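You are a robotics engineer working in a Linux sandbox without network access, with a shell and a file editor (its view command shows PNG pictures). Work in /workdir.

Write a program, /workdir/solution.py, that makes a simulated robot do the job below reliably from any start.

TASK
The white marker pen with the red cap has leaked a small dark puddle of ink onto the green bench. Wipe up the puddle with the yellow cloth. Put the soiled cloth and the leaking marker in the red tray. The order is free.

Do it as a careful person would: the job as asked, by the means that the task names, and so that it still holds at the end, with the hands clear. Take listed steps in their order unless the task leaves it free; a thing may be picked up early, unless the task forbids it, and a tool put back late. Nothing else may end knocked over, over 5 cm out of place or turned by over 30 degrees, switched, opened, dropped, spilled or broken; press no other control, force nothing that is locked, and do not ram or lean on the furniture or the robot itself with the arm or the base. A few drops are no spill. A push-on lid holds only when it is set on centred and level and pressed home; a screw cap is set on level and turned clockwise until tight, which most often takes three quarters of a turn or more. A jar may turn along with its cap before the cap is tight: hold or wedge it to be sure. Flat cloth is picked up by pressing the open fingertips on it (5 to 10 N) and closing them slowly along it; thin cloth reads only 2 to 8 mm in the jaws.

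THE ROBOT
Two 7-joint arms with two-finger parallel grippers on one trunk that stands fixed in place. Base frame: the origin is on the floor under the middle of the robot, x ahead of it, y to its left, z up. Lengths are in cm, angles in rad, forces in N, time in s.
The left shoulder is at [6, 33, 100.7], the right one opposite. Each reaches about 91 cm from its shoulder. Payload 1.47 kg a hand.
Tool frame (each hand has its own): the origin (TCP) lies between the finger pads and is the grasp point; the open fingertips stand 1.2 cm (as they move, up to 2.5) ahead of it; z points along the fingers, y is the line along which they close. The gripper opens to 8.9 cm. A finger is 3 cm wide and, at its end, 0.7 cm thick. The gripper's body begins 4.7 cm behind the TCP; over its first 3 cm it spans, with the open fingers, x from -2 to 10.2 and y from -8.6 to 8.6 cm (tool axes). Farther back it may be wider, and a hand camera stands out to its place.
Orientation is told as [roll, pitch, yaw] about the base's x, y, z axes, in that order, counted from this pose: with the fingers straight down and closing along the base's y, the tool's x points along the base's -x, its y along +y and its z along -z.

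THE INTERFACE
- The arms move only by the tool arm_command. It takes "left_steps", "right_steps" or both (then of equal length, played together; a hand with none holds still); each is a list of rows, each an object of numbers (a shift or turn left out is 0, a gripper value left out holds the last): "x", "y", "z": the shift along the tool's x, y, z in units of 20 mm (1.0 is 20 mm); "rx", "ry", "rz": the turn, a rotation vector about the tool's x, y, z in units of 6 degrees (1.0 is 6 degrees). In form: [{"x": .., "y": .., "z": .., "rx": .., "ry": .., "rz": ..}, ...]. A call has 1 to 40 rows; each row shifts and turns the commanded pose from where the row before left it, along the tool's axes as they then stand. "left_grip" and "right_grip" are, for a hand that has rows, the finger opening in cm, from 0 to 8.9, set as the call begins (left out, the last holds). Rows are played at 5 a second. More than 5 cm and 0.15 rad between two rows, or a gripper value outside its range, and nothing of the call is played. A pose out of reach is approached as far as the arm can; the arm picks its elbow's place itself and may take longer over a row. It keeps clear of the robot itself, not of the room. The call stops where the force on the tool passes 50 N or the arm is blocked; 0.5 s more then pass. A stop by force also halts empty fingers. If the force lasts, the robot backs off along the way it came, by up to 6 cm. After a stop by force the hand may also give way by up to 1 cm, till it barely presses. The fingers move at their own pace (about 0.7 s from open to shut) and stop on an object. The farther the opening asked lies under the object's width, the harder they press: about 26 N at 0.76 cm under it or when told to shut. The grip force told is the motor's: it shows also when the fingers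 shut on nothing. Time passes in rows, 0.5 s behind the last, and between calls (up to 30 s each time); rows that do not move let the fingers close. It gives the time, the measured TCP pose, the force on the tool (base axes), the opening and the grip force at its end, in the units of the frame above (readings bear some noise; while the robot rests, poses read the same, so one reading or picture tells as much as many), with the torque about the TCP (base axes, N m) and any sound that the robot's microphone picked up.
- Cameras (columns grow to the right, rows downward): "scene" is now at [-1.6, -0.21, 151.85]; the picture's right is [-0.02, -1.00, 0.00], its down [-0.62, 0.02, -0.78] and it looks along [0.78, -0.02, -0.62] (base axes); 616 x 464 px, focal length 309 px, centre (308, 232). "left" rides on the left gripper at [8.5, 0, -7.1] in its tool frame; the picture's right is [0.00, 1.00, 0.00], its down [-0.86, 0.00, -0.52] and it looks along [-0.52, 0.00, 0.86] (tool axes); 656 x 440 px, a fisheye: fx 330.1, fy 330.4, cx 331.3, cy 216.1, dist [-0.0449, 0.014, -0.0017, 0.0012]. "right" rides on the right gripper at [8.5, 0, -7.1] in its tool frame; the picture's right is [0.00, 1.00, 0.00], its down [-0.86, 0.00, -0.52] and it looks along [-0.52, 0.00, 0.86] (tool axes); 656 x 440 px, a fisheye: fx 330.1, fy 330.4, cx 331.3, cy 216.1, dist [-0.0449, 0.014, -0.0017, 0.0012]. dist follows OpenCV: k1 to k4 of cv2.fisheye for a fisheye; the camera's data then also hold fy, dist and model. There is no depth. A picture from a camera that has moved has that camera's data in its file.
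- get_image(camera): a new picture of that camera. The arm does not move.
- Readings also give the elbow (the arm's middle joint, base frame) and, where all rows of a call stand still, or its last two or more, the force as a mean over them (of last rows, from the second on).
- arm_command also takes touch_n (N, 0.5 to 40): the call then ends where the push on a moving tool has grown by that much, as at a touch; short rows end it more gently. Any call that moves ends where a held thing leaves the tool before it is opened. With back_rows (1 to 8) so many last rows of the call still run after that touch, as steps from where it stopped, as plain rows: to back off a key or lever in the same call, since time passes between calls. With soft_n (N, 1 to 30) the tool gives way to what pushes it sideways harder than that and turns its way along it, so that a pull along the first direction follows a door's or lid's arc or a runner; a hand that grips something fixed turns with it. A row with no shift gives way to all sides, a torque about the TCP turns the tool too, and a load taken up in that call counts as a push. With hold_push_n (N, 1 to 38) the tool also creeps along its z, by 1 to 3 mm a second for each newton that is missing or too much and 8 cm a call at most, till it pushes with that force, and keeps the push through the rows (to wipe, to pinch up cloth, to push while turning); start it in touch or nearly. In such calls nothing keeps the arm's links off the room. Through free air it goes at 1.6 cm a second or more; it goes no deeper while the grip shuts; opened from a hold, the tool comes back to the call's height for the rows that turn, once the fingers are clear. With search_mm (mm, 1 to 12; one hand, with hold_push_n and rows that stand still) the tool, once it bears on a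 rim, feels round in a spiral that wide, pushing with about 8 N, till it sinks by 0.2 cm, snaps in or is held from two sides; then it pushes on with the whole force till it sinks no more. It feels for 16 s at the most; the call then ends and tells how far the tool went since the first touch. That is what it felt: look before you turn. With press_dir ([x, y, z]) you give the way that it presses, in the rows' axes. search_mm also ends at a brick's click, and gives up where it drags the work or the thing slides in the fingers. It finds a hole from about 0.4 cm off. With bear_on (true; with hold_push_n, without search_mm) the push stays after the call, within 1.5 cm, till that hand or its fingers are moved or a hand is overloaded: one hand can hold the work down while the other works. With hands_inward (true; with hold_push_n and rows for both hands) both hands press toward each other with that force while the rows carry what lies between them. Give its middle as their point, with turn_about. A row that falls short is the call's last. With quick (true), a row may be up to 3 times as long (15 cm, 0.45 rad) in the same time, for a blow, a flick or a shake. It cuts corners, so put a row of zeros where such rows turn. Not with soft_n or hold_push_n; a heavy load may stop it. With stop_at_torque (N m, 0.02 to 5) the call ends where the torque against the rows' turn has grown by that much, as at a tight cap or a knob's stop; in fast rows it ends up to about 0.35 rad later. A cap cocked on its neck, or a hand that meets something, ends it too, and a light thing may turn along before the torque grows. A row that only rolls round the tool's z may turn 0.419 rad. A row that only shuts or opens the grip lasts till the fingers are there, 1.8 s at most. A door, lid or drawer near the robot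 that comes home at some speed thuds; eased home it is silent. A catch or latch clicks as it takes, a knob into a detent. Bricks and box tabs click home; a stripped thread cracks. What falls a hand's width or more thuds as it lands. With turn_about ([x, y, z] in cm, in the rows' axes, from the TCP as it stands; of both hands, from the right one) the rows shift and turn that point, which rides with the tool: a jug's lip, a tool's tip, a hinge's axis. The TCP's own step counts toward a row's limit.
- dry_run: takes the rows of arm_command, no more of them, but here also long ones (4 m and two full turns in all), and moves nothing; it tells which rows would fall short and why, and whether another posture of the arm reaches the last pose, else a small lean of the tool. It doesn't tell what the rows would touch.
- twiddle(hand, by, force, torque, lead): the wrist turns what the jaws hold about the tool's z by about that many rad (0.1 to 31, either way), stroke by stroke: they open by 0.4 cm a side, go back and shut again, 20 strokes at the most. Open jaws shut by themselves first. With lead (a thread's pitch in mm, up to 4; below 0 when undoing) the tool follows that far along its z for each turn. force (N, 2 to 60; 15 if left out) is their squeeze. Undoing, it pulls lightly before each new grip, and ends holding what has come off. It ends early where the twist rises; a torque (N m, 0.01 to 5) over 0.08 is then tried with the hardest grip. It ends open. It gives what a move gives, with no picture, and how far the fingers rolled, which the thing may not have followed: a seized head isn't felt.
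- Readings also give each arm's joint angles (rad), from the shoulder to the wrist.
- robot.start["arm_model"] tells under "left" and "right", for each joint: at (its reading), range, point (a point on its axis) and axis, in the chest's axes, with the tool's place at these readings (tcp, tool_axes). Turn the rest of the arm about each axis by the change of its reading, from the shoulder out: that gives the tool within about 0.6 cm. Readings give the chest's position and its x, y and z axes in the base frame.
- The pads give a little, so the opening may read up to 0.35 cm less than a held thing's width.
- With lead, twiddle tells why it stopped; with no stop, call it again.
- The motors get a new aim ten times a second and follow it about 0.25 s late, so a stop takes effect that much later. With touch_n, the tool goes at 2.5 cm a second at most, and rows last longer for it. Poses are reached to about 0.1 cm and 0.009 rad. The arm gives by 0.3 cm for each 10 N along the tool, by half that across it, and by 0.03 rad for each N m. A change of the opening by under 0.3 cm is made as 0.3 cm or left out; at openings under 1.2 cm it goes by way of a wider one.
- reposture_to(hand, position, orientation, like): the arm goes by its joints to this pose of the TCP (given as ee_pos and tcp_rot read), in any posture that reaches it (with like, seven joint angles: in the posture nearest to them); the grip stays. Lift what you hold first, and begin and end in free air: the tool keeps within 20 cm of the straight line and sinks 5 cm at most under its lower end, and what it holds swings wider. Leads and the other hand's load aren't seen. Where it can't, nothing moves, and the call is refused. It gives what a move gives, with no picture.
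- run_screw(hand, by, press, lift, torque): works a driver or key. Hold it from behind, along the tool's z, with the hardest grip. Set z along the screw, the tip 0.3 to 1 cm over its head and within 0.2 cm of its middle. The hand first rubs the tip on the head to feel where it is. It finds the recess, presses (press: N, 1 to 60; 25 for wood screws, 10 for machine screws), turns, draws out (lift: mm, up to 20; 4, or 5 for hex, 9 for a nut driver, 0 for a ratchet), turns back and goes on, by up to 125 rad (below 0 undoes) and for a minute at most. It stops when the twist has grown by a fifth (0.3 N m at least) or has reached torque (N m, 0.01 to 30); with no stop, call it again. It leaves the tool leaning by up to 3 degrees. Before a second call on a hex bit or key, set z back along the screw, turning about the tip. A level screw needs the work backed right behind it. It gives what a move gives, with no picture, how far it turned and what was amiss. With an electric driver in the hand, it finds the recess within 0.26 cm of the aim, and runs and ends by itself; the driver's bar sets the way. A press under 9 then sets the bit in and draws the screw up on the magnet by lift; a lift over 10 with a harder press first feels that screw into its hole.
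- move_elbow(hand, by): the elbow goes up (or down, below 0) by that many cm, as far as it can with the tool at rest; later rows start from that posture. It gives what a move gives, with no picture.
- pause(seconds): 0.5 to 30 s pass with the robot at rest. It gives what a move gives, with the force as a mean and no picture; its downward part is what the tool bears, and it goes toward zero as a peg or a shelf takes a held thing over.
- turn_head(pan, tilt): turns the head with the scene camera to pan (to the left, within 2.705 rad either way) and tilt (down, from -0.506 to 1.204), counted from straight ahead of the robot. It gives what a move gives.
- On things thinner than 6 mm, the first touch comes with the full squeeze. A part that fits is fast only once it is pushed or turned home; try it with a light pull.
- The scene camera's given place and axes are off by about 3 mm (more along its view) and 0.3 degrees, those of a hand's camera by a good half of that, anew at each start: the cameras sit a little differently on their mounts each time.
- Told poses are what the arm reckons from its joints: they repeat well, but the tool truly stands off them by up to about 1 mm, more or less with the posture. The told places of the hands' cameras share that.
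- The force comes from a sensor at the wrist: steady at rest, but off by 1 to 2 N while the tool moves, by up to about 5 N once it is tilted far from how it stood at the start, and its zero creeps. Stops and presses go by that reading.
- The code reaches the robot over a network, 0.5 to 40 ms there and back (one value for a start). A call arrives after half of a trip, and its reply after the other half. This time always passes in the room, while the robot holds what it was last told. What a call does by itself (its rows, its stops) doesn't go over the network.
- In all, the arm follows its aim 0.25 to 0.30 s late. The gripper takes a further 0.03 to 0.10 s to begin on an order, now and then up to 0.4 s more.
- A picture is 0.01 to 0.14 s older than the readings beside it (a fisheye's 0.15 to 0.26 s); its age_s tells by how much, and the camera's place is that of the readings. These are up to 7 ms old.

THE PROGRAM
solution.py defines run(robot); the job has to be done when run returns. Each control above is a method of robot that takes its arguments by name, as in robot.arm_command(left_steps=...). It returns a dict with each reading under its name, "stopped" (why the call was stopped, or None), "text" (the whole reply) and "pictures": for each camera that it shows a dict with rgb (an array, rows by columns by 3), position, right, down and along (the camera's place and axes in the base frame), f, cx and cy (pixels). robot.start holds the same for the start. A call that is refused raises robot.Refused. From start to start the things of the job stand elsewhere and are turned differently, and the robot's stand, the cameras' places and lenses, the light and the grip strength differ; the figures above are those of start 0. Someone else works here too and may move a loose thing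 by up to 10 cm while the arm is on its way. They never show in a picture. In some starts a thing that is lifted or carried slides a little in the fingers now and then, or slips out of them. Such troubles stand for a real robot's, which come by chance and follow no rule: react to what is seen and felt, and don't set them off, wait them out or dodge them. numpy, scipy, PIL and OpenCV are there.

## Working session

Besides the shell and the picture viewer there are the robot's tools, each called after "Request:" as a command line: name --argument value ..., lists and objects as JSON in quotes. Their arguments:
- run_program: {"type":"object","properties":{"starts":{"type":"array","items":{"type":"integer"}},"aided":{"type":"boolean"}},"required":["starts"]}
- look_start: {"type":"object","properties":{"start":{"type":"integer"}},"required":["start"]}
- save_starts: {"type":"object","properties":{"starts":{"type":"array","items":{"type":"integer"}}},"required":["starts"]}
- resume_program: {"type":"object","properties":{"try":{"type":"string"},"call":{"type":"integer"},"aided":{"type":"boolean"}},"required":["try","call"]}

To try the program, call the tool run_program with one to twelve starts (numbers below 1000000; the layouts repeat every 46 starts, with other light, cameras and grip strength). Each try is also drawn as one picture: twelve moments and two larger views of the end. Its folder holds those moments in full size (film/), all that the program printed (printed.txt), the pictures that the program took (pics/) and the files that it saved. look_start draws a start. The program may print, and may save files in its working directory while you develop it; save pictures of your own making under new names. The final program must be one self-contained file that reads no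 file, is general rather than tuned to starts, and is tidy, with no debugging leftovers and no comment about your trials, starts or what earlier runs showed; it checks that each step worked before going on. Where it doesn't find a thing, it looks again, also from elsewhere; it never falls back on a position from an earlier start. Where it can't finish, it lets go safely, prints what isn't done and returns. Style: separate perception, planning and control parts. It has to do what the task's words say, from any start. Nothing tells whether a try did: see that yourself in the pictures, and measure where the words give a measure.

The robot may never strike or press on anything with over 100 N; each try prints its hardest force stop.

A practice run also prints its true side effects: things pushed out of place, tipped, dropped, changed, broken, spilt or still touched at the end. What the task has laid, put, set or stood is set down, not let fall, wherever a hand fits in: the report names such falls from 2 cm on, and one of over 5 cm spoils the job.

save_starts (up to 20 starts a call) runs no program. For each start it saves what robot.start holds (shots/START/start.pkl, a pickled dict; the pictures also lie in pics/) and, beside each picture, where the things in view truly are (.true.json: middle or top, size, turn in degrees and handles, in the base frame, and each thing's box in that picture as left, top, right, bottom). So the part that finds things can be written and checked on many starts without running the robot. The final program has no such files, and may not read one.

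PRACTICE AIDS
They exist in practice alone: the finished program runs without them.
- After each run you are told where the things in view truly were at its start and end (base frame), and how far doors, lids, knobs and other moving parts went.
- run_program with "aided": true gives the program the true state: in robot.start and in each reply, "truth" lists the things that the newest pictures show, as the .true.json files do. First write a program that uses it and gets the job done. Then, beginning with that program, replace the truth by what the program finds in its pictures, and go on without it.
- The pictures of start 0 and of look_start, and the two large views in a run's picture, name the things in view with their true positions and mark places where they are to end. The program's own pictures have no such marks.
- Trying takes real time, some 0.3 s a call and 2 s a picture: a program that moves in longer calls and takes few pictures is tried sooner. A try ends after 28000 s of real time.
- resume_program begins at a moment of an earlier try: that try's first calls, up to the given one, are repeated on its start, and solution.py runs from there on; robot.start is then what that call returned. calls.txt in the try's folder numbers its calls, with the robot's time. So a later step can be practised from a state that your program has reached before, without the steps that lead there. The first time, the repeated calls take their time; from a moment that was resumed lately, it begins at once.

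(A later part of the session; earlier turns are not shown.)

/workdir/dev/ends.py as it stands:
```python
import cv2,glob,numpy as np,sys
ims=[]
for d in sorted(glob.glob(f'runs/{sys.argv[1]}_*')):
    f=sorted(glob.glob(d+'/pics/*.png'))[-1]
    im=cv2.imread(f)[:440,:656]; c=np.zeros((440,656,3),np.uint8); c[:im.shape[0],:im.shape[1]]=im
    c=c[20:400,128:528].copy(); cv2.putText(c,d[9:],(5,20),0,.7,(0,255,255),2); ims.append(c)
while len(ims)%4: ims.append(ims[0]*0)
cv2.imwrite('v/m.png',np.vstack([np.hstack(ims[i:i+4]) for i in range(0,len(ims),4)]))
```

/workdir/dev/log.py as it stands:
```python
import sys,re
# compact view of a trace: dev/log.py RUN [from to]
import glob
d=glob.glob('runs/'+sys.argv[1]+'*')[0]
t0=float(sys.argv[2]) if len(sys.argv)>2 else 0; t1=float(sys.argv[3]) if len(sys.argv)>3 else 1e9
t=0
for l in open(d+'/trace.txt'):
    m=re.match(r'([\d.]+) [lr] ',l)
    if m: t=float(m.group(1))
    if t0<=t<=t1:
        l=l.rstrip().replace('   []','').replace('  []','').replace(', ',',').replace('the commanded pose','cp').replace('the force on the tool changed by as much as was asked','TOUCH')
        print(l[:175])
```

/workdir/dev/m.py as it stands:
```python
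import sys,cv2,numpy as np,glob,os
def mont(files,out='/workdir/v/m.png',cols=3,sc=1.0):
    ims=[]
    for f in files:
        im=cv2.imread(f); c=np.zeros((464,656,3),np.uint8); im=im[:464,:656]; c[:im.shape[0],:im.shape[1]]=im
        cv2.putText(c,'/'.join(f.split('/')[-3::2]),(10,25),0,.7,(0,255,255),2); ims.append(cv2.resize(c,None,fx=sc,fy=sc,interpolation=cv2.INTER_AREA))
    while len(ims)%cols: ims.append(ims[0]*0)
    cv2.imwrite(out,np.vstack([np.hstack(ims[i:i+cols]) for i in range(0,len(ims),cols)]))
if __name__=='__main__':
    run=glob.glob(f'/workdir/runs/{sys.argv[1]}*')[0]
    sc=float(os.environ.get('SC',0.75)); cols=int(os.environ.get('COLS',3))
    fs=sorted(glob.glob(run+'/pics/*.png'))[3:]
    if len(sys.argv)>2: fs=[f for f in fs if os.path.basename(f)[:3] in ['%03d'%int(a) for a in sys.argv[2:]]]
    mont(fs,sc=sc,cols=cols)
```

```bash
cd /workdir && python3 dev/ends.py 012; python3 dev/log.py 012_start0 0 125
```

```text
   > find_bench_height 76.5
   > find_tray [ 75.07 -17.21] 0.0
5.3 l park/travel/move 15 [26.09,61.03,108.75] [-0.003,-0.003,1.452] F [0.8,0.1,0.4] gap 8.9 j [0.2,-0.8,-0.8,2.1,-0.5,1.6,-2.1]
7.2 r reposture_to [50.03,-25.03,108.71] [0.002,0.004,-0.314] [0.325,-0.105,-0.138,1.81,-0.012,1.436,-2.637] None
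8.5 r look_at/travel/move 4 [59.55,-20.79,100.59] [-0.002,0.0,-0.323] F [0.2,0.0,0.9] gap 8.9 j [0.3,0.3,-0.1,1.6,0.0,1.3,-2.6]
   > plan_free_spot [ 57. -21.]
9.6 r feel_bench/travel/move 2 [56.98,-20.98,97.4] [0.0,-0.002,-0.272] F [0.3,-0.3,0.2] gap 2.94 j [0.3,0.2,-0.1,1.8,0.0,1.2,-2.7]
11.2 r feel_bench/travel/move 5 [57.03,-21.01,82.96] [0.0,0.0,-0.274] F [-0.5,0.1,1.0] gap 2.94 j [0.3,0.4,-0.1,2.0,0.0,0.8,-2.7]
15.2 r survey/feel_bench/feel 21 [57.05,-21.04,78.56] [0.0,0.0,-0.264] F [-0.3,-0.5,0.8] gap 2.94 j [0.3,0.4,-0.1,2.0,0.0,0.7,-2.7] stopped in row 17 (right hand): the force o
16.2 r survey/feel_bench/feel 6 [57.03,-21.03,78.56] [0.0,0.0,-0.264] F [-0.6,-0.5,1.0] gap 2.94 j [0.3,0.4,-0.1,2.0,0.0,0.7,-2.7] stopped in row 3 (right hand): the force on 
   > find_marker [ 69.59 -30.99] -173.6
   > find_cloth [64.52 15.82] area 161.562
   > find_cloth [61.18 19.74] area 322.000
   > find_cloth [61.33 19.7 ] area 321.188
   > find_cloth [60.26 18.17] area 209.125
   > find_tray [ 75.48 -16.97] -2.0
18.7 r look_at/travel/move 6 [56.91,-21.03,97.08] [0.0,-0.002,-0.264] F [-0.1,0.4,0.1] gap 2.94 j [0.3,0.2,-0.0,1.8,0.0,1.1,-2.7]
20.3 r look_at/travel/move 5 [69.57,-31.07,100.14] [0.0,-0.003,-0.269] F [-0.2,-0.2,0.3] gap 8.83 j [0.1,0.6,-0.1,1.1,0.0,1.4,-2.9]
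   > find_marker [ 69.19 -31.08] -172.9
   > find_tray [ 75.48 -16.97] -2.0
   > find_marker [ 69.19 -31.08] -172.9
   > find_tray [ 75.48 -16.97] -2.0
   > plan_marker_grasp [ 69.23 -31.37  78.87] yaw -173 lean [-1.  9.]
27.5 r line_up_on_marker/travel/move 25 [69.58,-34.19,97.1] [-0.155,-0.005,-3.021] F [-0.1,0.0,0.4] gap 3.04 j [0.2,0.7,-0.5,1.1,0.5,1.5,-0.4]
29.3 r line_up_on_marker/travel/move 2 [69.59,-33.4,91.86] [-0.157,0.002,-3.016] F [0.0,0.0,0.2] gap 3.04 j [0.3,0.7,-0.5,1.3,0.5,1.3,-0.4]
   > find_marker [ 68.9  -30.71] -173.2
   > find_tray [ 75.48 -16.97] -2.0
31.8 r pick_up_marker/straddle_marker/move 2 [69.28,-32.2,86.61] [-0.159,0.002,-3.016] F [-0.4,0.0,0.3] gap 3.04 j [0.3,0.7,-0.5,1.4,0.5,1.2,-0.4]
35.2 r pick_up_marker/straddle_marker/feel 14 [69.09,-31.09,79.85] [-0.159,0.002,-3.014] F [-0.2,-0.3,0.2] gap 3.04 j [0.3,0.8,-0.4,1.4,0.6,1.1,-0.5]
37.4 r pick_up_marker/straddle_marker/feel 10 [69.19,-31.01,78.85] [-0.157,0.002,-3.016] F [-0.1,0.2,1.0] gap 3.04 j [0.3,0.8,-0.4,1.4,0.6,1.0,-0.5] stopped in row 8 (right ha
38.6 r pick_up_marker/straddle_marker/feel 5 [69.18,-31.02,78.85] [-0.157,0.002,-3.019] F [0.0,0.0,0.6] gap 3.04 j [0.3,0.8,-0.4,1.4,0.6,1.0,-0.4] stopped in row 3 (right hand
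40.0 r stow_marker/pick_up_marker/set_opening 2 [69.19,-31.01,78.86] [-0.159,-0.007,-3.019] F [-0.3,0.5,0.5] gap 1.66 j [0.3,0.8,-0.4,1.4,0.6,1.0,-0.4]
   > find_marker_shift 0.25
41.6 r stow_marker/pick_up_marker/move 5 [69.24,-32.0,84.77] [-0.157,-0.007,-3.019] F [-0.1,0.6,-0.3] gap 1.66 j [0.3,0.7,-0.5,1.4,0.5,1.2,-0.4]
   > plan_marker_placing [ 72.5  -16.38  79.43] yaw -92 lean [0. 0.]
   > plan_low_route [array([ 69.3,-32.1, 85.5]),array([ 72.5,-16.4, 85.5])]
45.0 r stow_marker/lay_marker_in_tray/move 14 [72.52,-16.39,85.42] [0.002,0.0,-1.608] F [0.0,-0.4,-0.1] gap 1.66 j [0.4,0.9,-0.2,1.0,0.2,1.2,-1.4]
   > find_marker_shift 0.0
   > find_tray [ 71.73 -13.85] 1.0
   > plan_marker_placing [ 68.72 -13.41  79.43] yaw -89 lean [-0.  0.]
   > plan_low_route [array([ 72.5,-16.4, 85.5]),array([ 68.7,-13.4, 85.5])]
47.0 r stow_marker/lay_marker_in_tray/move 3 [68.75,-13.35,85.57] [0.002,0.002,-1.553] F [-0.1,-0.3,0.1] gap 1.66 j [0.5,0.8,-0.2,1.3,0.2,1.1,-1.4]
   > find_marker_shift 0.0
   > find_tray [ 71.73 -13.85] 1.0
50.8 r stow_marker/lay_marker_in_tray/feel 13 [68.78,-13.54,79.37] [0.002,0.003,-1.553] F [0.2,-0.2,0.1] gap 1.66 j [0.4,0.8,-0.2,1.3,0.2,1.0,-1.4]
52.0 r lay_marker_in_tray/release/set_opening 2 [68.78,-13.54,79.38] [0.002,0.003,-1.553] F [-0.1,-0.2,0.5] gap 2.94 j [0.4,0.8,-0.2,1.3,0.2,1.0,-1.4]
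53.0 r stow_marker/lay_marker_in_tray/release 2 [68.78,-13.54,79.38] [0.002,0.003,-1.553] F [0.1,-0.2,0.3] gap 2.94 j [0.4,0.8,-0.2,1.3,0.2,1.0,-1.4]
54.7 r stow_marker/lay_marker_in_tray/move 5 [68.75,-13.52,89.46] [0.002,0.003,-1.553] F [0.1,-0.2,0.3] gap 2.94 j [0.5,0.7,-0.2,1.2,0.2,1.2,-1.4]
56.0 r look_at/travel/move 3 [68.8,-13.5,97.1] [0.003,0.003,-1.553] F [-0.1,-0.1,0.5] gap 2.94 j [0.4,0.7,-0.2,1.0,0.2,1.4,-1.4]
57.4 r look_at/travel/move 1 [69.88,-14.4,99.98] [0.072,0.021,-1.552] F [-0.2,-0.2,0.2] gap 8.9 j [0.4,0.7,-0.2,1.0,0.2,1.4,-1.4]
   > find_tray [ 71.73 -13.85] 1.0
   > find_marker [ 68.66 -11.97] 91.3
   > find_puddle [58.66 -7.88] area 12.750
59.6 r look_at/travel/move 4 [58.64,-7.96,100.04] [0.005,0.0,-1.555] F [0.5,-0.6,0.2] gap 8.9 j [0.6,0.4,-0.2,1.5,0.1,1.3,-1.2]
   > find_puddle [58.66 -7.88] area 12.750
61.8 r look_at/travel/move 7 [57.69,16.5,99.73] [0.14,0.135,-1.546] F [-0.3,-0.4,0.2] gap 8.9 j [0.8,0.8,-0.1,0.9,0.1,1.3,-0.9]
   > find_cloth [61.86 20.17] area 329.500
   > plan_pinch [61.33 19.67 78.89] yaw -136 lean [12. 12.]
   > plan_pinch [61.33 19.67 78.89] yaw -136 lean [12. 12.]
65.3 r pick_up_cloth/travel/move 8 [57.27,15.76,97.06] [0.002,0.3,-2.377] F [-0.2,0.4,0.4] gap 6.02 j [1.0,0.6,-0.3,1.3,0.2,1.0,-0.1]
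66.2 r pick_up_cloth/travel/move 1 [57.7,16.22,95.08] [0.002,0.3,-2.376] F [-0.2,-0.3,0.0] gap 6.02 j [1.0,0.7,-0.3,1.3,0.2,0.9,-0.1]
   > find_cloth [61.78 19.86] area 326.125
67.8 r fetch_cloth/pick_up_cloth/move 4 [60.38,18.76,83.21] [0.002,0.299,-2.384] F [-0.1,0.0,-0.1] gap 6.02 j [0.9,0.9,-0.2,1.1,0.3,0.8,-0.1]
70.9 r fetch_cloth/pick_up_cloth/feel 12 [61.2,19.6,78.64] [0.0,0.3,-2.386] F [0.6,0.5,1.3] gap 6.02 j [0.9,1.1,-0.2,1.0,0.3,0.8,-0.1] stopped in row 12 (right hand): the forc
71.9 r fetch_cloth/pick_up_cloth/feel 2 [61.24,19.55,78.63] [-0.001,0.304,-2.384] F [0.3,0.5,1.9] gap 6.02 j [0.9,1.1,-0.2,1.0,0.3,0.8,-0.1] stopped in row 2 (right hand): the
73.3 r use_and_stow_cloth/fetch_cloth/pick_up_cloth 4 [61.22,19.59,78.59] [-0.002,0.307,-2.384] F [-0.7,-1.1,6.5] gap 6.08 j [0.9,1.1,-0.2,1.0,0.3,0.7,-0.1]
74.7 r fetch_cloth/pick_up_cloth/set_opening 2 [61.29,19.68,78.81] [-0.004,0.304,-2.386] F [0.2,-0.1,6.9] gap 4.96 j [0.9,1.1,-0.2,1.0,0.3,0.8,-0.1]
75.9 r fetch_cloth/pick_up_cloth/set_opening 2 [61.21,19.77,78.91] [-0.007,0.311,-2.386] F [-1.4,0.3,7.8] gap 4.06 j [0.9,1.1,-0.2,1.0,0.3,0.7,-0.1]
77.3 r fetch_cloth/pick_up_cloth/set_opening 2 [61.12,19.89,78.99] [-0.012,0.309,-2.382] F [-0.4,3.2,7.3] gap 3.01 j [0.9,1.1,-0.2,1.0,0.3,0.8,-0.1]
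78.5 r fetch_cloth/pick_up_cloth/set_opening 2 [61.16,19.86,79.02] [-0.011,0.311,-2.38] F [-0.8,2.0,7.4] gap 2.08 j [0.9,1.1,-0.2,1.0,0.3,0.8,-0.1]
79.8 r fetch_cloth/pick_up_cloth/set_opening 2 [60.99,19.95,79.0] [-0.009,0.312,-2.379] F [-1.1,2.9,6.4] gap 0.8 j [0.9,1.1,-0.2,1.0,0.3,0.7,-0.1]
81.0 r fetch_cloth/pick_up_cloth/set_opening 2 [60.99,19.98,78.98] [-0.01,0.314,-2.377] F [-2.1,3.6,6.3] gap 0.26 j [0.9,1.1,-0.2,1.0,0.3,0.7,-0.1]
83.2 r pick_up_cloth/dangle/move 8 [61.17,19.77,96.89] [0.009,0.337,-2.381] F [0.0,0.4,-0.4] gap 0.26 j [0.9,0.9,-0.2,0.8,0.2,1.1,-0.1]
   > plan_run_up [ 57.31 -20.81  78.56] yaw -186 lean [0. 0.]
87.6 r line_up_on_puddle/dangle/move 17 [57.32,-20.81,97.54] [-0.004,0.001,3.042] F [0.0,-0.2,-0.1] gap 0.26 j [0.7,0.2,-0.5,1.8,0.1,1.2,0.3]
   > find_tray None
90.0 r wipe/land_cloth/move 6 [57.36,-20.8,86.12] [-0.002,0.0,3.035] F [0.2,0.1,0.1] gap 0.26 j [0.7,0.4,-0.5,2.0,0.2,0.9,0.2]
94.0 r wipe/land_cloth/feel 17 [57.44,-20.78,79.27] [-0.004,0.0,3.035] F [0.2,0.4,1.5] gap 0.26 j [0.7,0.5,-0.5,2.0,0.3,0.7,0.1] stopped in row 17 (right hand): the force on t
95.2 r wipe/land_cloth/feel 3 [57.44,-20.8,79.28] [-0.002,0.0,3.035] F [0.1,0.5,1.3] gap 0.26 j [0.7,0.5,-0.5,2.0,0.3,0.7,0.1]
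96.2 r wipe/land_cloth/feel 3 [57.48,-20.76,79.22] [-0.002,0.003,3.035] F [-0.2,0.1,2.5] gap 0.26 j [0.7,0.5,-0.4,2.0,0.3,0.7,0.1] stopped in row 3 (right hand): the force on 
97.4 r wipe/land_cloth/feel 3 [57.4,-20.8,79.26] [0.005,0.003,3.036] F [0.2,0.7,1.3] gap 0.26 j [0.7,0.5,-0.5,2.0,0.3,0.7,0.1]
98.8 r use_and_stow_cloth/wipe/slide 4 [57.48,-20.78,79.14] [0.004,0.005,3.037] F [-1.6,0.5,6.0] gap 0.26 j [0.7,0.5,-0.5,2.0,0.3,0.7,0.1]
107.4 r use_and_stow_cloth/wipe/slide 40 [60.12,-6.86,78.84] [0.009,0.002,3.033] F [-1.7,-4.9,7.1] gap 0.26 j [0.7,0.7,-0.3,1.6,0.3,0.9,0.4]
116.0 r use_and_stow_cloth/wipe/slide 40 [59.27,-7.96,78.84] [-0.003,0.004,3.04] F [1.4,3.0,4.5] gap 0.26 j [0.7,0.6,-0.3,1.7,0.3,0.8,0.4]
117.4 r use_and_stow_cloth/wipe/slide 4 [58.27,-11.44,78.86] [-0.005,0.005,3.042] F [1.0,4.3,5.9] gap 0.26 j [0.7,0.6,-0.3,1.8,0.2,0.8,0.3]
119.6 r wipe/dangle/move 8 [58.21,-11.72,97.21] [0.005,-0.004,3.034] F [0.0,0.1,-0.7] gap 0.26 j [0.7,0.3,-0.4,1.6,0.1,1.2,0.4]
121.0 r wipe/dangle/move 4 [57.37,-20.79,97.69] [0.002,0.005,3.041] F [-0.1,0.3,0.1] gap 0.26 j [0.6,0.2,-0.4,1.8,0.1,1.2,0.3]
   > find_ink None
122.8 r wipe/land_cloth/move 6 [57.29,-20.74,86.03] [-0.004,0.002,3.04] F [-0.2,0.2,0.2] gap 0.26 j [0.6,0.3,-0.4,2.0,0.2,0.9,0.2]
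```

View /workdir/v/m.png

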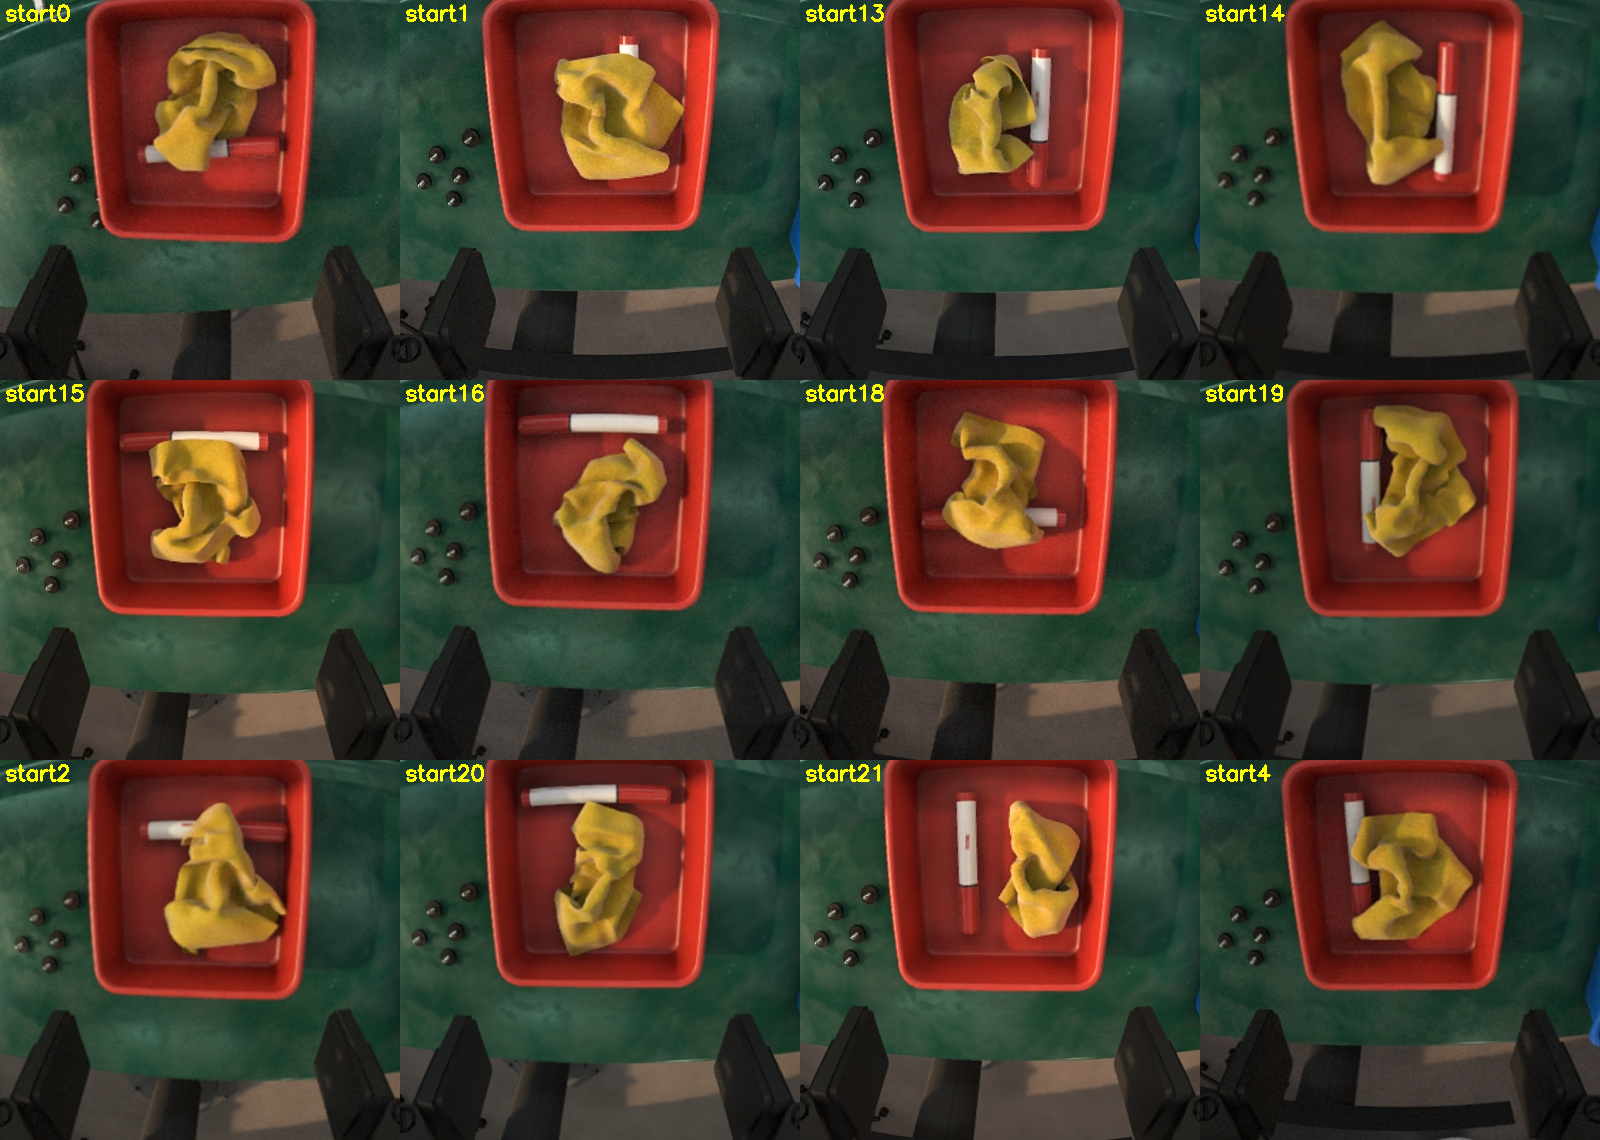

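```bash
cd /workdir && python3 dev/log.py 012_start0 122 300 | grep -v '^[0-9]' ; ls runs/012_start0 runs/012_start0/pics | grep -v json; cat > dev/inks.py <<'E'
import cv2,glob,numpy as np,sys
ims=[]
for f in sorted(glob.glob(f'runs/{sys.argv[1]}*/ink*.png')):
    im=cv2.imread(f); cv2.putText(im,f[9:-4],(5,20),0,.6,(0,255,255),2); ims.append(im)
while len(ims)%5: ims.append(ims[0]*0)
cv2.imwrite('v/m.png',np.vstack([np.hstack(ims[i:i+5]) for i in range(0,len(ims),5)]))
E
python3 dev/inks.py 012
```

```text
   > find_ink [ 60.7  -11.09] area 0.064
   > find_ink None area 0.000
   > plan_cloth_placing [ 72.5  -14.32  80.86] yaw -179 lean [0. 0.]
   > find_tray [ 75.79 -13.07] 171.0
   > plan_cloth_placing [ 77.19 -13.44  80.83] yaw -189 lean [9. 2.]
   > find_tray [ 75.79 -13.07] 171.0
   > find_tray [ 75.79 -13.07] 171.0
   > find_cloth [ 76.34 -13.74] area 100.000
   > find_cloth [ 76.87 -14.1 ] area 70.000
   > find_marker None
!! done
runs/012_start0:
calls.txt
film
film.png
ink0.png
ink1.png
ink2.png
pics
printed.txt
solution.py
trace.txt

runs/012_start0/pics:
000_left.png
000_right.png
000_scene.png
005_right.png
014_right.png
018_right.png
025_right.png
029_right.png
030_scene.png
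032_right.png
033_scene.png
041_right.png
044_right.png
046_right.png
050_right.png
067_right.png
082_right.png
098_right.png
113_right.png
115_right.png
116_scene.png
118_right.png
119_scene.png
128_right.png
```

View /workdir/v/m.png

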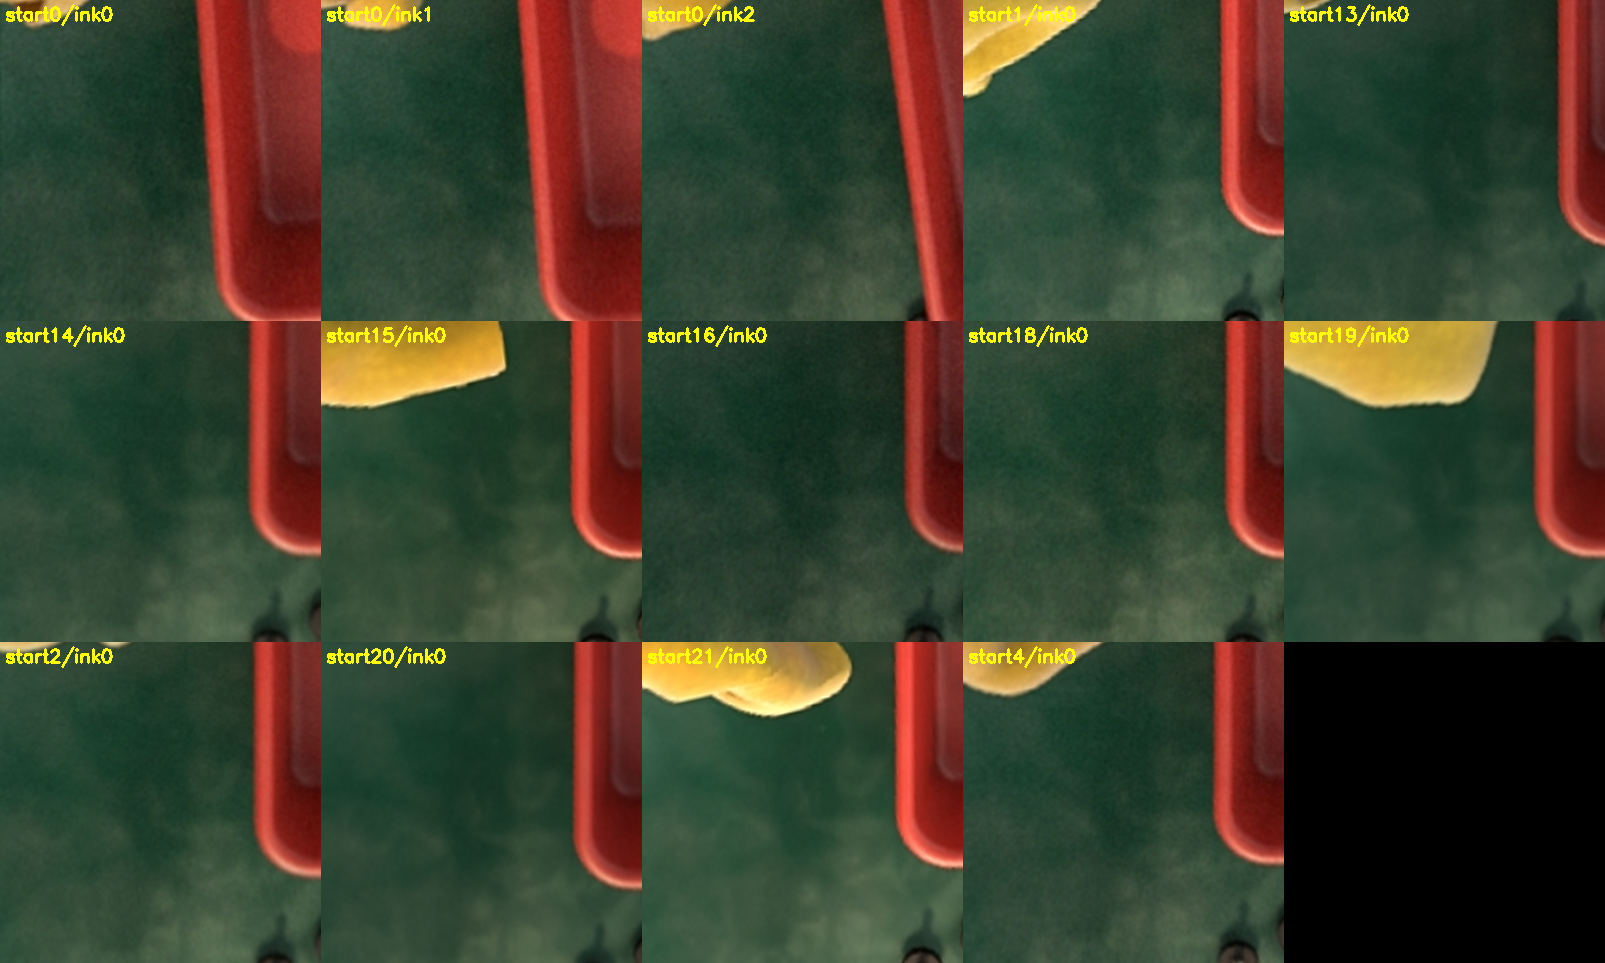

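```bash
cd /workdir && SC=0.8 python3 dev/m.py 012_start0 14 29 44 46 67 128; python3 dev/log.py 012_start0 122 185 | cut -c1-130
```

```text
122.8 r wipe/land_cloth/move 6 [57.29,-20.74,86.03] [-0.004,0.002,3.04] F [-0.2,0.2,0.2] gap 0.26 j [0.6,0.3,-0.4,2.0,0.2,0.9,0.2]
126.6 r wipe/land_cloth/feel 16 [57.36,-20.81,79.06] [-0.004,0.002,3.032] F [0.3,0.2,2.4] gap 0.26 j [0.6,0.5,-0.4,2.0,0.3,0.7,0.2
127.8 r wipe/land_cloth/feel 3 [57.31,-20.82,79.06] [-0.004,0.002,3.032] F [0.5,0.0,2.2] gap 0.26 j [0.6,0.5,-0.4,2.0,0.3,0.7,0.2]
128.9 r wipe/land_cloth/feel 3 [57.35,-20.81,79.03] [-0.002,0.0,3.032] F [-0.2,0.8,2.5] gap 0.26 j [0.6,0.5,-0.4,2.0,0.3,0.7,0.2] 
130.1 r wipe/land_cloth/feel 3 [57.35,-20.81,79.04] [-0.002,-0.002,3.032] F [-0.4,0.6,2.5] gap 0.26 j [0.6,0.5,-0.4,2.0,0.3,0.7,0.
131.4 r use_and_stow_cloth/wipe/slide 4 [57.36,-20.79,78.98] [0.007,-0.005,3.04] F [-1.1,0.1,5.6] gap 0.26 j [0.6,0.5,-0.4,2.0,0.2
140.0 r use_and_stow_cloth/wipe/slide 40 [60.21,-6.76,78.82] [0.0,0.002,3.025] F [-1.4,-4.7,6.2] gap 0.26 j [0.7,0.7,-0.3,1.6,0.2,
148.6 r use_and_stow_cloth/wipe/slide 40 [59.37,-7.9,78.81] [-0.011,0.004,3.03] F [1.1,2.1,5.1] gap 0.26 j [0.7,0.6,-0.2,1.7,0.2,0
150.0 r use_and_stow_cloth/wipe/slide 4 [58.36,-11.37,78.72] [-0.013,0.003,3.033] F [0.7,4.3,5.4] gap 0.26 j [0.6,0.6,-0.3,1.8,0.2
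152.2 r wipe/dangle/move 8 [58.3,-11.73,97.35] [0.002,0.003,3.03] F [-0.2,0.4,0.0] gap 0.26 j [0.6,0.3,-0.3,1.6,0.1,1.2,0.4]
153.6 r wipe/dangle/move 4 [57.29,-20.69,97.61] [0.0,0.004,3.033] F [-0.5,0.1,-0.2] gap 0.26 j [0.5,0.2,-0.3,1.8,0.1,1.2,0.3]
   > find_ink [ 60.7  -11.09] area 0.064
155.4 r wipe/land_cloth/move 6 [57.35,-20.86,86.05] [0.002,0.001,3.042] F [0.1,-0.1,-0.1] gap 0.26 j [0.5,0.3,-0.3,2.0,0.1,0.9,0.2
159.2 r wipe/land_cloth/feel 16 [57.41,-20.83,78.9] [0.002,0.0,3.034] F [-0.6,0.5,2.5] gap 0.26 j [0.5,0.5,-0.3,2.0,0.2,0.7,0.2] s
160.4 r wipe/land_cloth/feel 3 [57.41,-20.82,78.91] [0.002,0.0,3.034] F [-0.4,0.1,2.2] gap 0.26 j [0.5,0.5,-0.3,2.0,0.2,0.7,0.2]
161.5 r wipe/land_cloth/feel 2 [57.4,-20.81,78.9] [0.002,0.0,3.034] F [0.0,0.2,2.8] gap 0.26 j [0.5,0.5,-0.3,2.0,0.2,0.7,0.2] stop
162.7 r wipe/land_cloth/feel 3 [57.4,-20.81,78.9] [0.002,0.0,3.034] F [-0.1,0.1,2.6] gap 0.26 j [0.5,0.5,-0.3,2.0,0.2,0.7,0.2]
164.0 r use_and_stow_cloth/wipe/slide 4 [57.4,-20.81,78.85] [0.002,0.002,3.034] F [-1.0,-0.3,5.8] gap 0.26 j [0.5,0.5,-0.3,2.0,0.2
172.6 r use_and_stow_cloth/wipe/slide 40 [61.53,-9.41,78.73] [-0.004,0.004,3.035] F [2.4,-0.1,3.4] gap 0.26 j [0.6,0.7,-0.2,1.6,0.
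181.2 r use_and_stow_cloth/wipe/slide 40 [60.07,-13.66,78.71] [-0.011,0.005,3.04] F [1.9,3.6,5.8] gap 0.26 j [0.5,0.6,-0.2,1.8,0.2
182.0 r use_and_stow_cloth/wipe/slide 1 [59.63,-14.47,78.7] [-0.011,0.003,3.04] F [1.5,4.1,6.1] gap 0.26 j [0.5,0.6,-0.2,1.8,0.2,0
184.2 r wipe/dangle/move 8 [59.51,-14.8,97.12] [0.004,0.004,3.032] F [-0.1,0.0,0.2] gap 0.26 j [0.5,0.3,-0.3,1.6,0.1,1.2,0.4]
```

View /workdir/v/m.png

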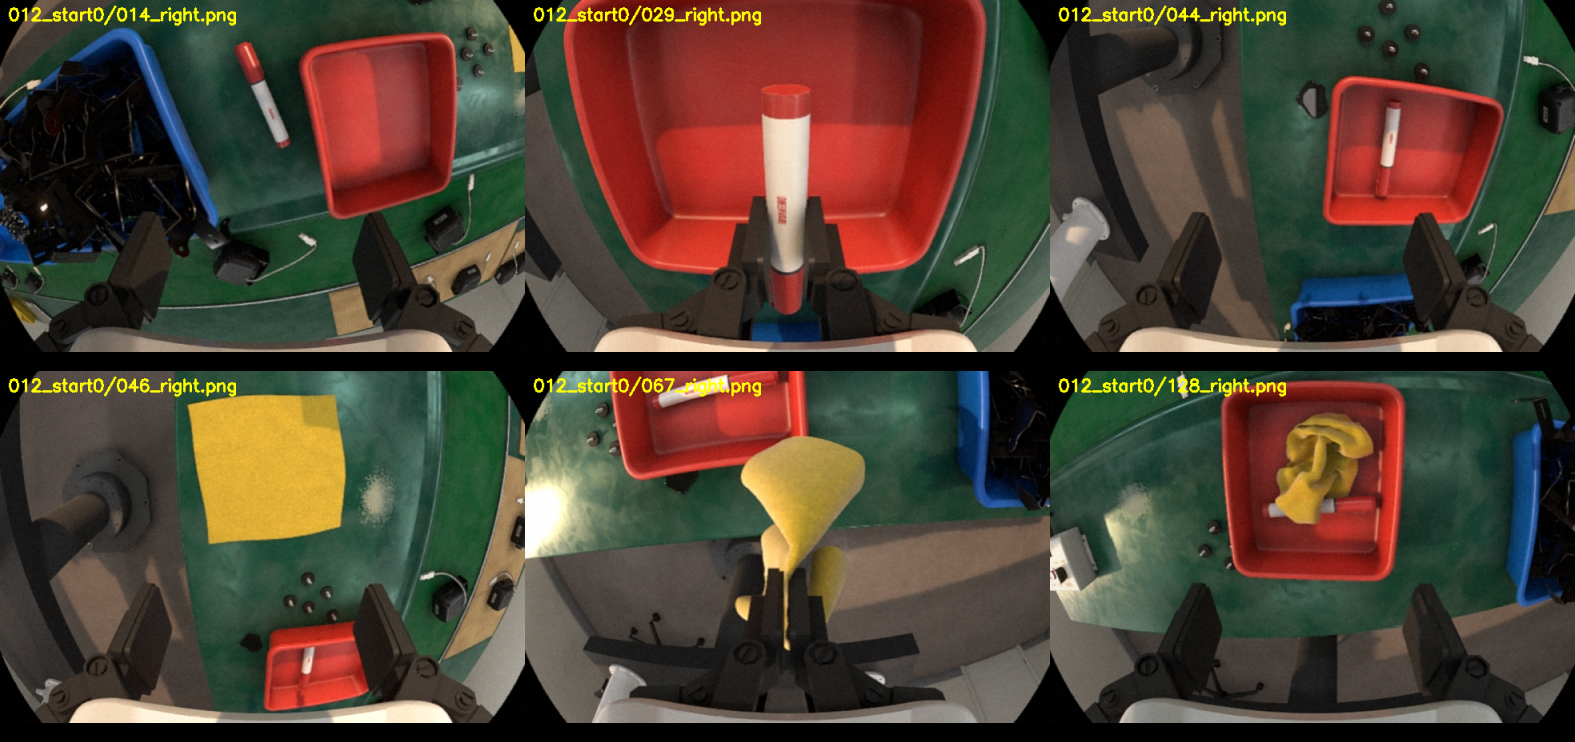

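```bash
cd /workdir && grep -H -v '^done' runs/00[7-9]*/printed.txt runs/01*/printed.txt | cut -c1-150 | uniq | head -40; for r in 012_start4 012_start16 011_start12; do echo $r; python3 dev/log.py $r | grep -E 'find_marker |plan_marker_grasp|!!|find_tray' | uniq | head -22; done
```

```text
runs/007_start0/printed.txt:   > find_bench_height 76.5
runs/007_start0/printed.txt:   > find_tray [ 75.07 -17.21] 0.0
runs/007_start0/printed.txt:   > find_marker None
runs/007_start0/printed.txt:   > find_marker [ 69.31 -31.01] -173.7
runs/007_start0/printed.txt:   > find_cloth [59.95 18.07] area 208.000
runs/007_start0/printed.txt:   > find_cloth [61.03 19.37] area 315.312
runs/007_start0/printed.txt:   > find_cloth [60.84 19.65] area 314.812
runs/007_start0/printed.txt:4.7 l park/travel/move 17 [26.04, 61.08, 108.72] [0.002, -0.003, 1.45] F [0.4, 0.1, 0.4] gap 8.9 j7 -2.126   []
runs/007_start0/printed.txt:   > find_puddle None
runs/007_start0/printed.txt:9.1 r look_at/travel/move 12 [61.08, -31.16, 100.42] [-0.002, -0.003, -0.468] F [-0.3, 0.1, 0.3] gap 8.9 j7 -2.847   []
runs/007_start0/printed.txt:   > find_puddle [58.77 -8.27] area 11.188
runs/007_start0/printed.txt:11.6 r look_at/travel/move 9 [58.74, -8.26, 100.58] [0.005, 0.0, -0.468] F [-0.4, -0.4, 0.0] gap 8.9 j7 -2.44   []
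runs/007_start0/printed.txt:   > plan_free_spot [64.5 -1.5]
runs/007_start0/printed.txt:14.9 r feel_bench/travel/move 10 [64.4, -1.58, 83.01] [0.0, 0.004, -0.005] F [-0.3, -0.1, -0.5] gap 1.44 j7 -2.88   []
runs/007_start0/printed.txt:17.5 r survey/feel_bench/feel 13 [64.49, -1.51, 79.37] [0.0, 0.004, -0.005] F [-0.1, -0.1, 0.9] gap 1.44 j7 -2.883 stopped
runs/007_start0/printed.txt:21.2 r look_at/travel/move 16 [69.15, -31.04, 100.9] [0.003, -0.002, -0.471] F [0.2, -0.5, 0.0] gap 8.83 j7 -2.848   []
runs/007_start0/printed.txt:   > find_marker [ 68.67 -31.16] -173.1
runs/007_start0/printed.txt:22.5 r look_at/travel/move 3 [68.73, -31.11, 100.9] [0.003, -0.001, -0.47] F [0.0, -0.2, 0.1] gap 8.83 j7 -2.852   []
runs/007_start0/printed.txt:   > find_marker [ 68.65 -30.93] -173.0
runs/007_start0/printed.txt:   > find_tray [ 74.   -17.42] 0.0
runs/007_start0/printed.txt:   > plan_marker_grasp [ 68.69 -31.25  79.84] yaw -173 lean [-1.  9.]
runs/007_start0/printed.txt:29.0 r line_up_on_marker/travel/move 26 [68.94, -33.29, 92.67] [-0.155, -0.005, -3.018] F [-0.1, -0.1, 0.4] gap 5.44 j7 -0
runs/007_start0/printed.txt:   > find_marker [ 69.17 -30.9 ] -173.2
runs/007_start0/printed.txt:   > find_tray [ 76.11 -17.  ] -1.0
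runs/007_start0/printed.txt:30.1 r stow_marker/pick_up_marker/move 2 [68.82, -32.58, 87.84] [-0.155, 0.0, -3.018] F [0.1, -0.1, 0.7] gap 2.94 j7 -0.59
runs/007_start0/printed.txt:34.1 r stow_marker/pick_up_marker/feel 17 [68.72, -31.24, 79.69] [-0.155, -0.002, -3.018] F [-0.1, 0.0, 0.2] gap 2.94 j7 -
runs/007_start0/printed.txt:35.3 r stow_marker/pick_up_marker/set_opening 2 [68.73, -31.25, 79.72] [-0.155, -0.002, -3.018] F [0.0, -0.1, 0.5] gap 1.3
runs/007_start0/printed.txt:36.6 r stow_marker/pick_up_marker/move 5 [68.74, -32.03, 84.68] [-0.163, 0.005, -3.02] F [0.2, 0.1, 0.1] gap 0.0 j7 -0.616
runs/007_start0/printed.txt:37.8 r stow_marker/pick_up_marker/move 3 [68.75, -32.03, 84.68] [-0.163, 0.005, -3.02] F [0.3, 0.0, 0.3] gap 0.0 j7 -0.616
runs/007_start0/printed.txt:stow_marker: the marker slipped out of the right hand
runs/007_start0/printed.txt:39.8 r _run_module_as_main/_run_code/free_hands 7 [68.87, -33.61, 94.56] [-0.163, 0.005, -3.018] F [-0.1, -0.3, 0.0] gap 3
runs/007_start0/printed.txt:41.2 r look_at/travel/move 4 [69.17, -30.91, 100.93] [-0.002, 0.002, -3.018] F [-0.1, -0.2, 0.0] gap 8.9 j7 -0.414   []
runs/007_start0/printed.txt:   > find_marker [ 68.97 -30.8 ] -173.1
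runs/007_start0/printed.txt:42.4 r look_at/travel/move 3 [69.02, -30.89, 100.87] [-0.002, 0.0, -3.018] F [0.0, -0.2, 0.3] gap 8.9 j7 -0.417   []
runs/007_start0/printed.txt:   > find_marker [ 69.   -30.83] -173.1
runs/007_start0/printed.txt:   > find_tray [ 75.72 -17.17] 0.0
runs/007_start0/printed.txt:   > plan_marker_grasp [ 69.04 -31.15  79.84] yaw -173 lean [-1.  9.]
runs/007_start0/printed.txt:44.5 r line_up_on_marker/travel/move 5 [69.27, -33.12, 92.7] [-0.157, -0.002, -3.023] F [-0.2, 0.3, 1.2] gap 5.47 j7 -0.54
runs/007_start0/printed.txt:   > find_marker [ 69.12 -30.99] -173.3
runs/007_start0/printed.txt:   > find_tray [ 76.07 -17.1 ] 0.0
012_start4
   > find_tray [ 69.3 -21.8] 0.0
   > find_marker [ 51.5  -22.88] -161.0
   > find_tray [ 70.1  -22.13] 0.0
   > find_marker [ 51.06 -22.69] -161.3
   > find_tray [ 70.1  -22.13] 0.0
   > find_marker [ 51.06 -22.69] -161.3
   > find_tray [ 70.1  -22.13] 0.0
   > plan_marker_grasp [ 51.06 -22.69  78.51] yaw -161 lean [0. 0.]
   > find_marker [ 50.68 -22.71] -160.9
   > find_tray None
!! stow_marker: the right hand missed the marker
   > find_marker [ 52.59 -26.79] -149.0
   > find_tray None
   > find_marker [ 52.59 -26.79] -149.0
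   > find_tray None
   > plan_marker_grasp [ 52.59 -26.79  78.51] yaw -149 lean [0. 0.]
   > find_marker [ 52.6  -26.94] -149.0
   > find_tray None
   > find_tray [ 70.1  -22.13] 0.0
   > find_marker [ 72.31 -18.98] -179.6
   > find_tray None
   > find_tray [ 70.1  -22.13] 0.0
012_start16
   > find_tray [ 78.82 -17.29] -1.0
   > find_marker [ 64.89 -31.32] 79.0
   > find_tray [ 79.68 -17.18] 0.0
   > find_marker [ 64.97 -30.89] 78.5
   > find_tray [ 79.68 -17.18] 0.0
   > find_marker [ 64.97 -30.89] 78.5
   > find_tray [ 79.68 -17.18] 0.0
   > plan_marker_grasp [ 64.97 -30.89  78.45] yaw -101 lean [0. 0.]
   > find_marker [ 65.09 -31.18] 78.7
   > find_tray None
!! stow_marker: the right hand missed the marker
   > find_marker [ 58.12 -24.91] 88.2
   > find_tray None
   > find_marker [ 58.   -25.09] 88.2
   > find_tray [ 79.68 -17.18] 0.0
   > plan_marker_grasp [ 58.   -25.09  78.45] yaw -92 lean [0. 0.]
   > find_marker [ 58.15 -25.18] 88.4
   > find_tray None
   > find_tray [ 79.68 -17.18] 0.0
   > find_marker [ 85.61 -18.32] 90.2
   > find_tray None
   > find_tray [ 79.68 -17.18] 0.0
011_start12
   > find_tray [ 80.05 -22.13] 0.0
   > find_marker [ 58.1  -29.77] -101.8
   > find_tray [ 80.51 -22.2 ] -1.0
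   > find_marker [ 57.53 -29.67] -101.6
   > find_tray [ 80.51 -22.2 ] -1.0
   > find_marker [ 57.53 -29.67] -101.6
   > find_tray [ 80.51 -22.2 ] -1.0
   > plan_marker_grasp [ 57.53 -29.67  78.51] yaw -102 lean [0. 0.]
   > find_marker [ 57.66 -29.94] -101.6
   > find_tray None
!! stow_marker: the right hand missed the marker
   > find_marker [ 62.04 -34.89] -86.5
   > find_tray [ 80.51 -22.2 ] -1.0
   > find_marker [ 62.04 -34.89] -86.5
   > find_tray [ 80.51 -22.2 ] -1.0
   > plan_marker_grasp [ 62.04 -34.89  78.51] yaw -86 lean [0. 0.]
   > find_marker [ 62.29 -34.89] -86.4
   > find_tray None
   > find_tray [ 80.51 -22.2 ] -1.0
   > find_tray [ 79.61 -21.87] 0.0
   > find_marker [ 85.56 -20.16] 89.2
   > find_tray None
```

```bash
cd /workdir && grep -H -v '^done' runs/00[89]*/printed.txt runs/01*/printed.txt | grep -v '>' | grep -v ':[0-9]' | cut -c1-150 | uniq -c | head -20; for r in $(grep -l slipped runs/009*/printed.txt | cut -d/ -f2); do echo $r; python3 dev/log.py $r | grep -B7 -A8 slipped | cut -c1-140|head -40; done
```

```text
      1 runs/009_start12/printed.txt:stow_marker: the marker slipped out of the right hand
      8 runs/009_start12/printed.txt:use_and_stow_cloth: the right hand did not get to its place
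      1 runs/009_start12/printed.txt:not done: putting the cloth in the tray, wiping up the puddle
      8 runs/009_start17/printed.txt:use_and_stow_cloth: the right hand did not get to its place
      1 runs/009_start17/printed.txt:not done: putting the cloth in the tray, wiping up the puddle
      1 runs/009_start22/printed.txt:stow_marker: the hand met something on its way to the marker
      8 runs/009_start22/printed.txt:use_and_stow_cloth: the right hand did not get to its place
      1 runs/009_start22/printed.txt:not done: putting the cloth in the tray, wiping up the puddle
      8 runs/009_start26/printed.txt:use_and_stow_cloth: the right hand did not get to its place
      1 runs/009_start26/printed.txt:not done: putting the cloth in the tray, wiping up the puddle
      1 runs/009_start3/printed.txt:stow_marker: the hand met something on its way to the marker
      8 runs/009_start3/printed.txt:use_and_stow_cloth: the right hand did not get to its place
      1 runs/009_start3/printed.txt:not done: putting the cloth in the tray, wiping up the puddle
      8 runs/009_start5/printed.txt:use_and_stow_cloth: the right hand did not get to its place
      1 runs/009_start5/printed.txt:not done: putting the cloth in the tray, wiping up the puddle
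      8 runs/009_start9/printed.txt:use_and_stow_cloth: the right hand did not get to its place
      1 runs/009_start9/printed.txt:not done: putting the cloth in the tray, wiping up the puddle
      1 runs/010_start9/printed.txt:time_s: 52.5
      1 runs/010_start9/printed.txt:left_ee_pos: [25.94, 60.97, 108.7]
      1 runs/010_start9/printed.txt:left_tcp_rot: [0.002, 0.0, 1.452]
009_start12
   > find_marker_shift 0.25
33.4 r stow_marker/pick_up_marker/move 5 [57.55,-29.85,84.53] [-0.007,0.002,-1.773] F [-0.6,0.5,-0.4] gap 1.63 e [21,-42,125]
   > plan_marker_placing [ 84.2  -21.99  79.61] yaw -91 lean [24. -0.]
   > plan_low_route [array([ 57.6,-29.9, 87.6]),array([ 80.7,-21.9, 87.5])]
34.4 r stow_marker/lay_marker_in_tray/move 2 [57.59,-29.95,87.62] [-0.007,0.002,-1.773] F [-0.2,0.2,-0.4] gap 1.63 e [20,-41,126]
36.0 r stow_marker/lay_marker_in_tray/move 13 [67.51,-26.44,87.65] [0.173,0.025,-1.688] F [-0.3,0.1,0.0] gap 0.0 e [25,-41,122] stopped in r
37.1 r stow_marker/lay_marker_in_tray/move 3 [67.52,-26.44,87.65] [0.175,0.025,-1.688] F [-0.1,-0.4,-0.1] gap 0.0 e [25,-41,122]
!! stow_marker: the marker slipped out of the right hand
39.1 r free_hands 7 [65.85,-26.57,97.04] [0.175,0.023,-1.688] F [-0.2,-0.3,-0.2] gap 3.0 e [22,-40,125]
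40.2 r look_at/travel/move 3 [57.62,-29.57,100.07] [0.005,0.003,-1.691] F [-0.4,0.4,0.2] gap 8.88 e [16,-39,128]
   > find_marker [ 65.37 -27.84] -96.7
   > find_tray [ 80.43 -28.19] -1.0
   > find_marker [ 65.37 -27.84] -96.7
   > find_tray [ 80.43 -28.19] -1.0
   > plan_marker_grasp [ 65.08 -27.81  78.84] yaw -97 lean [ 9. -1.]
42.7 r line_up_on_marker/travel/move 2 [62.18,-27.46,97.08] [0.15,-0.002,-1.689] F [-0.1,0.0,0.4] gap 2.95 e [19,-40,127]
```

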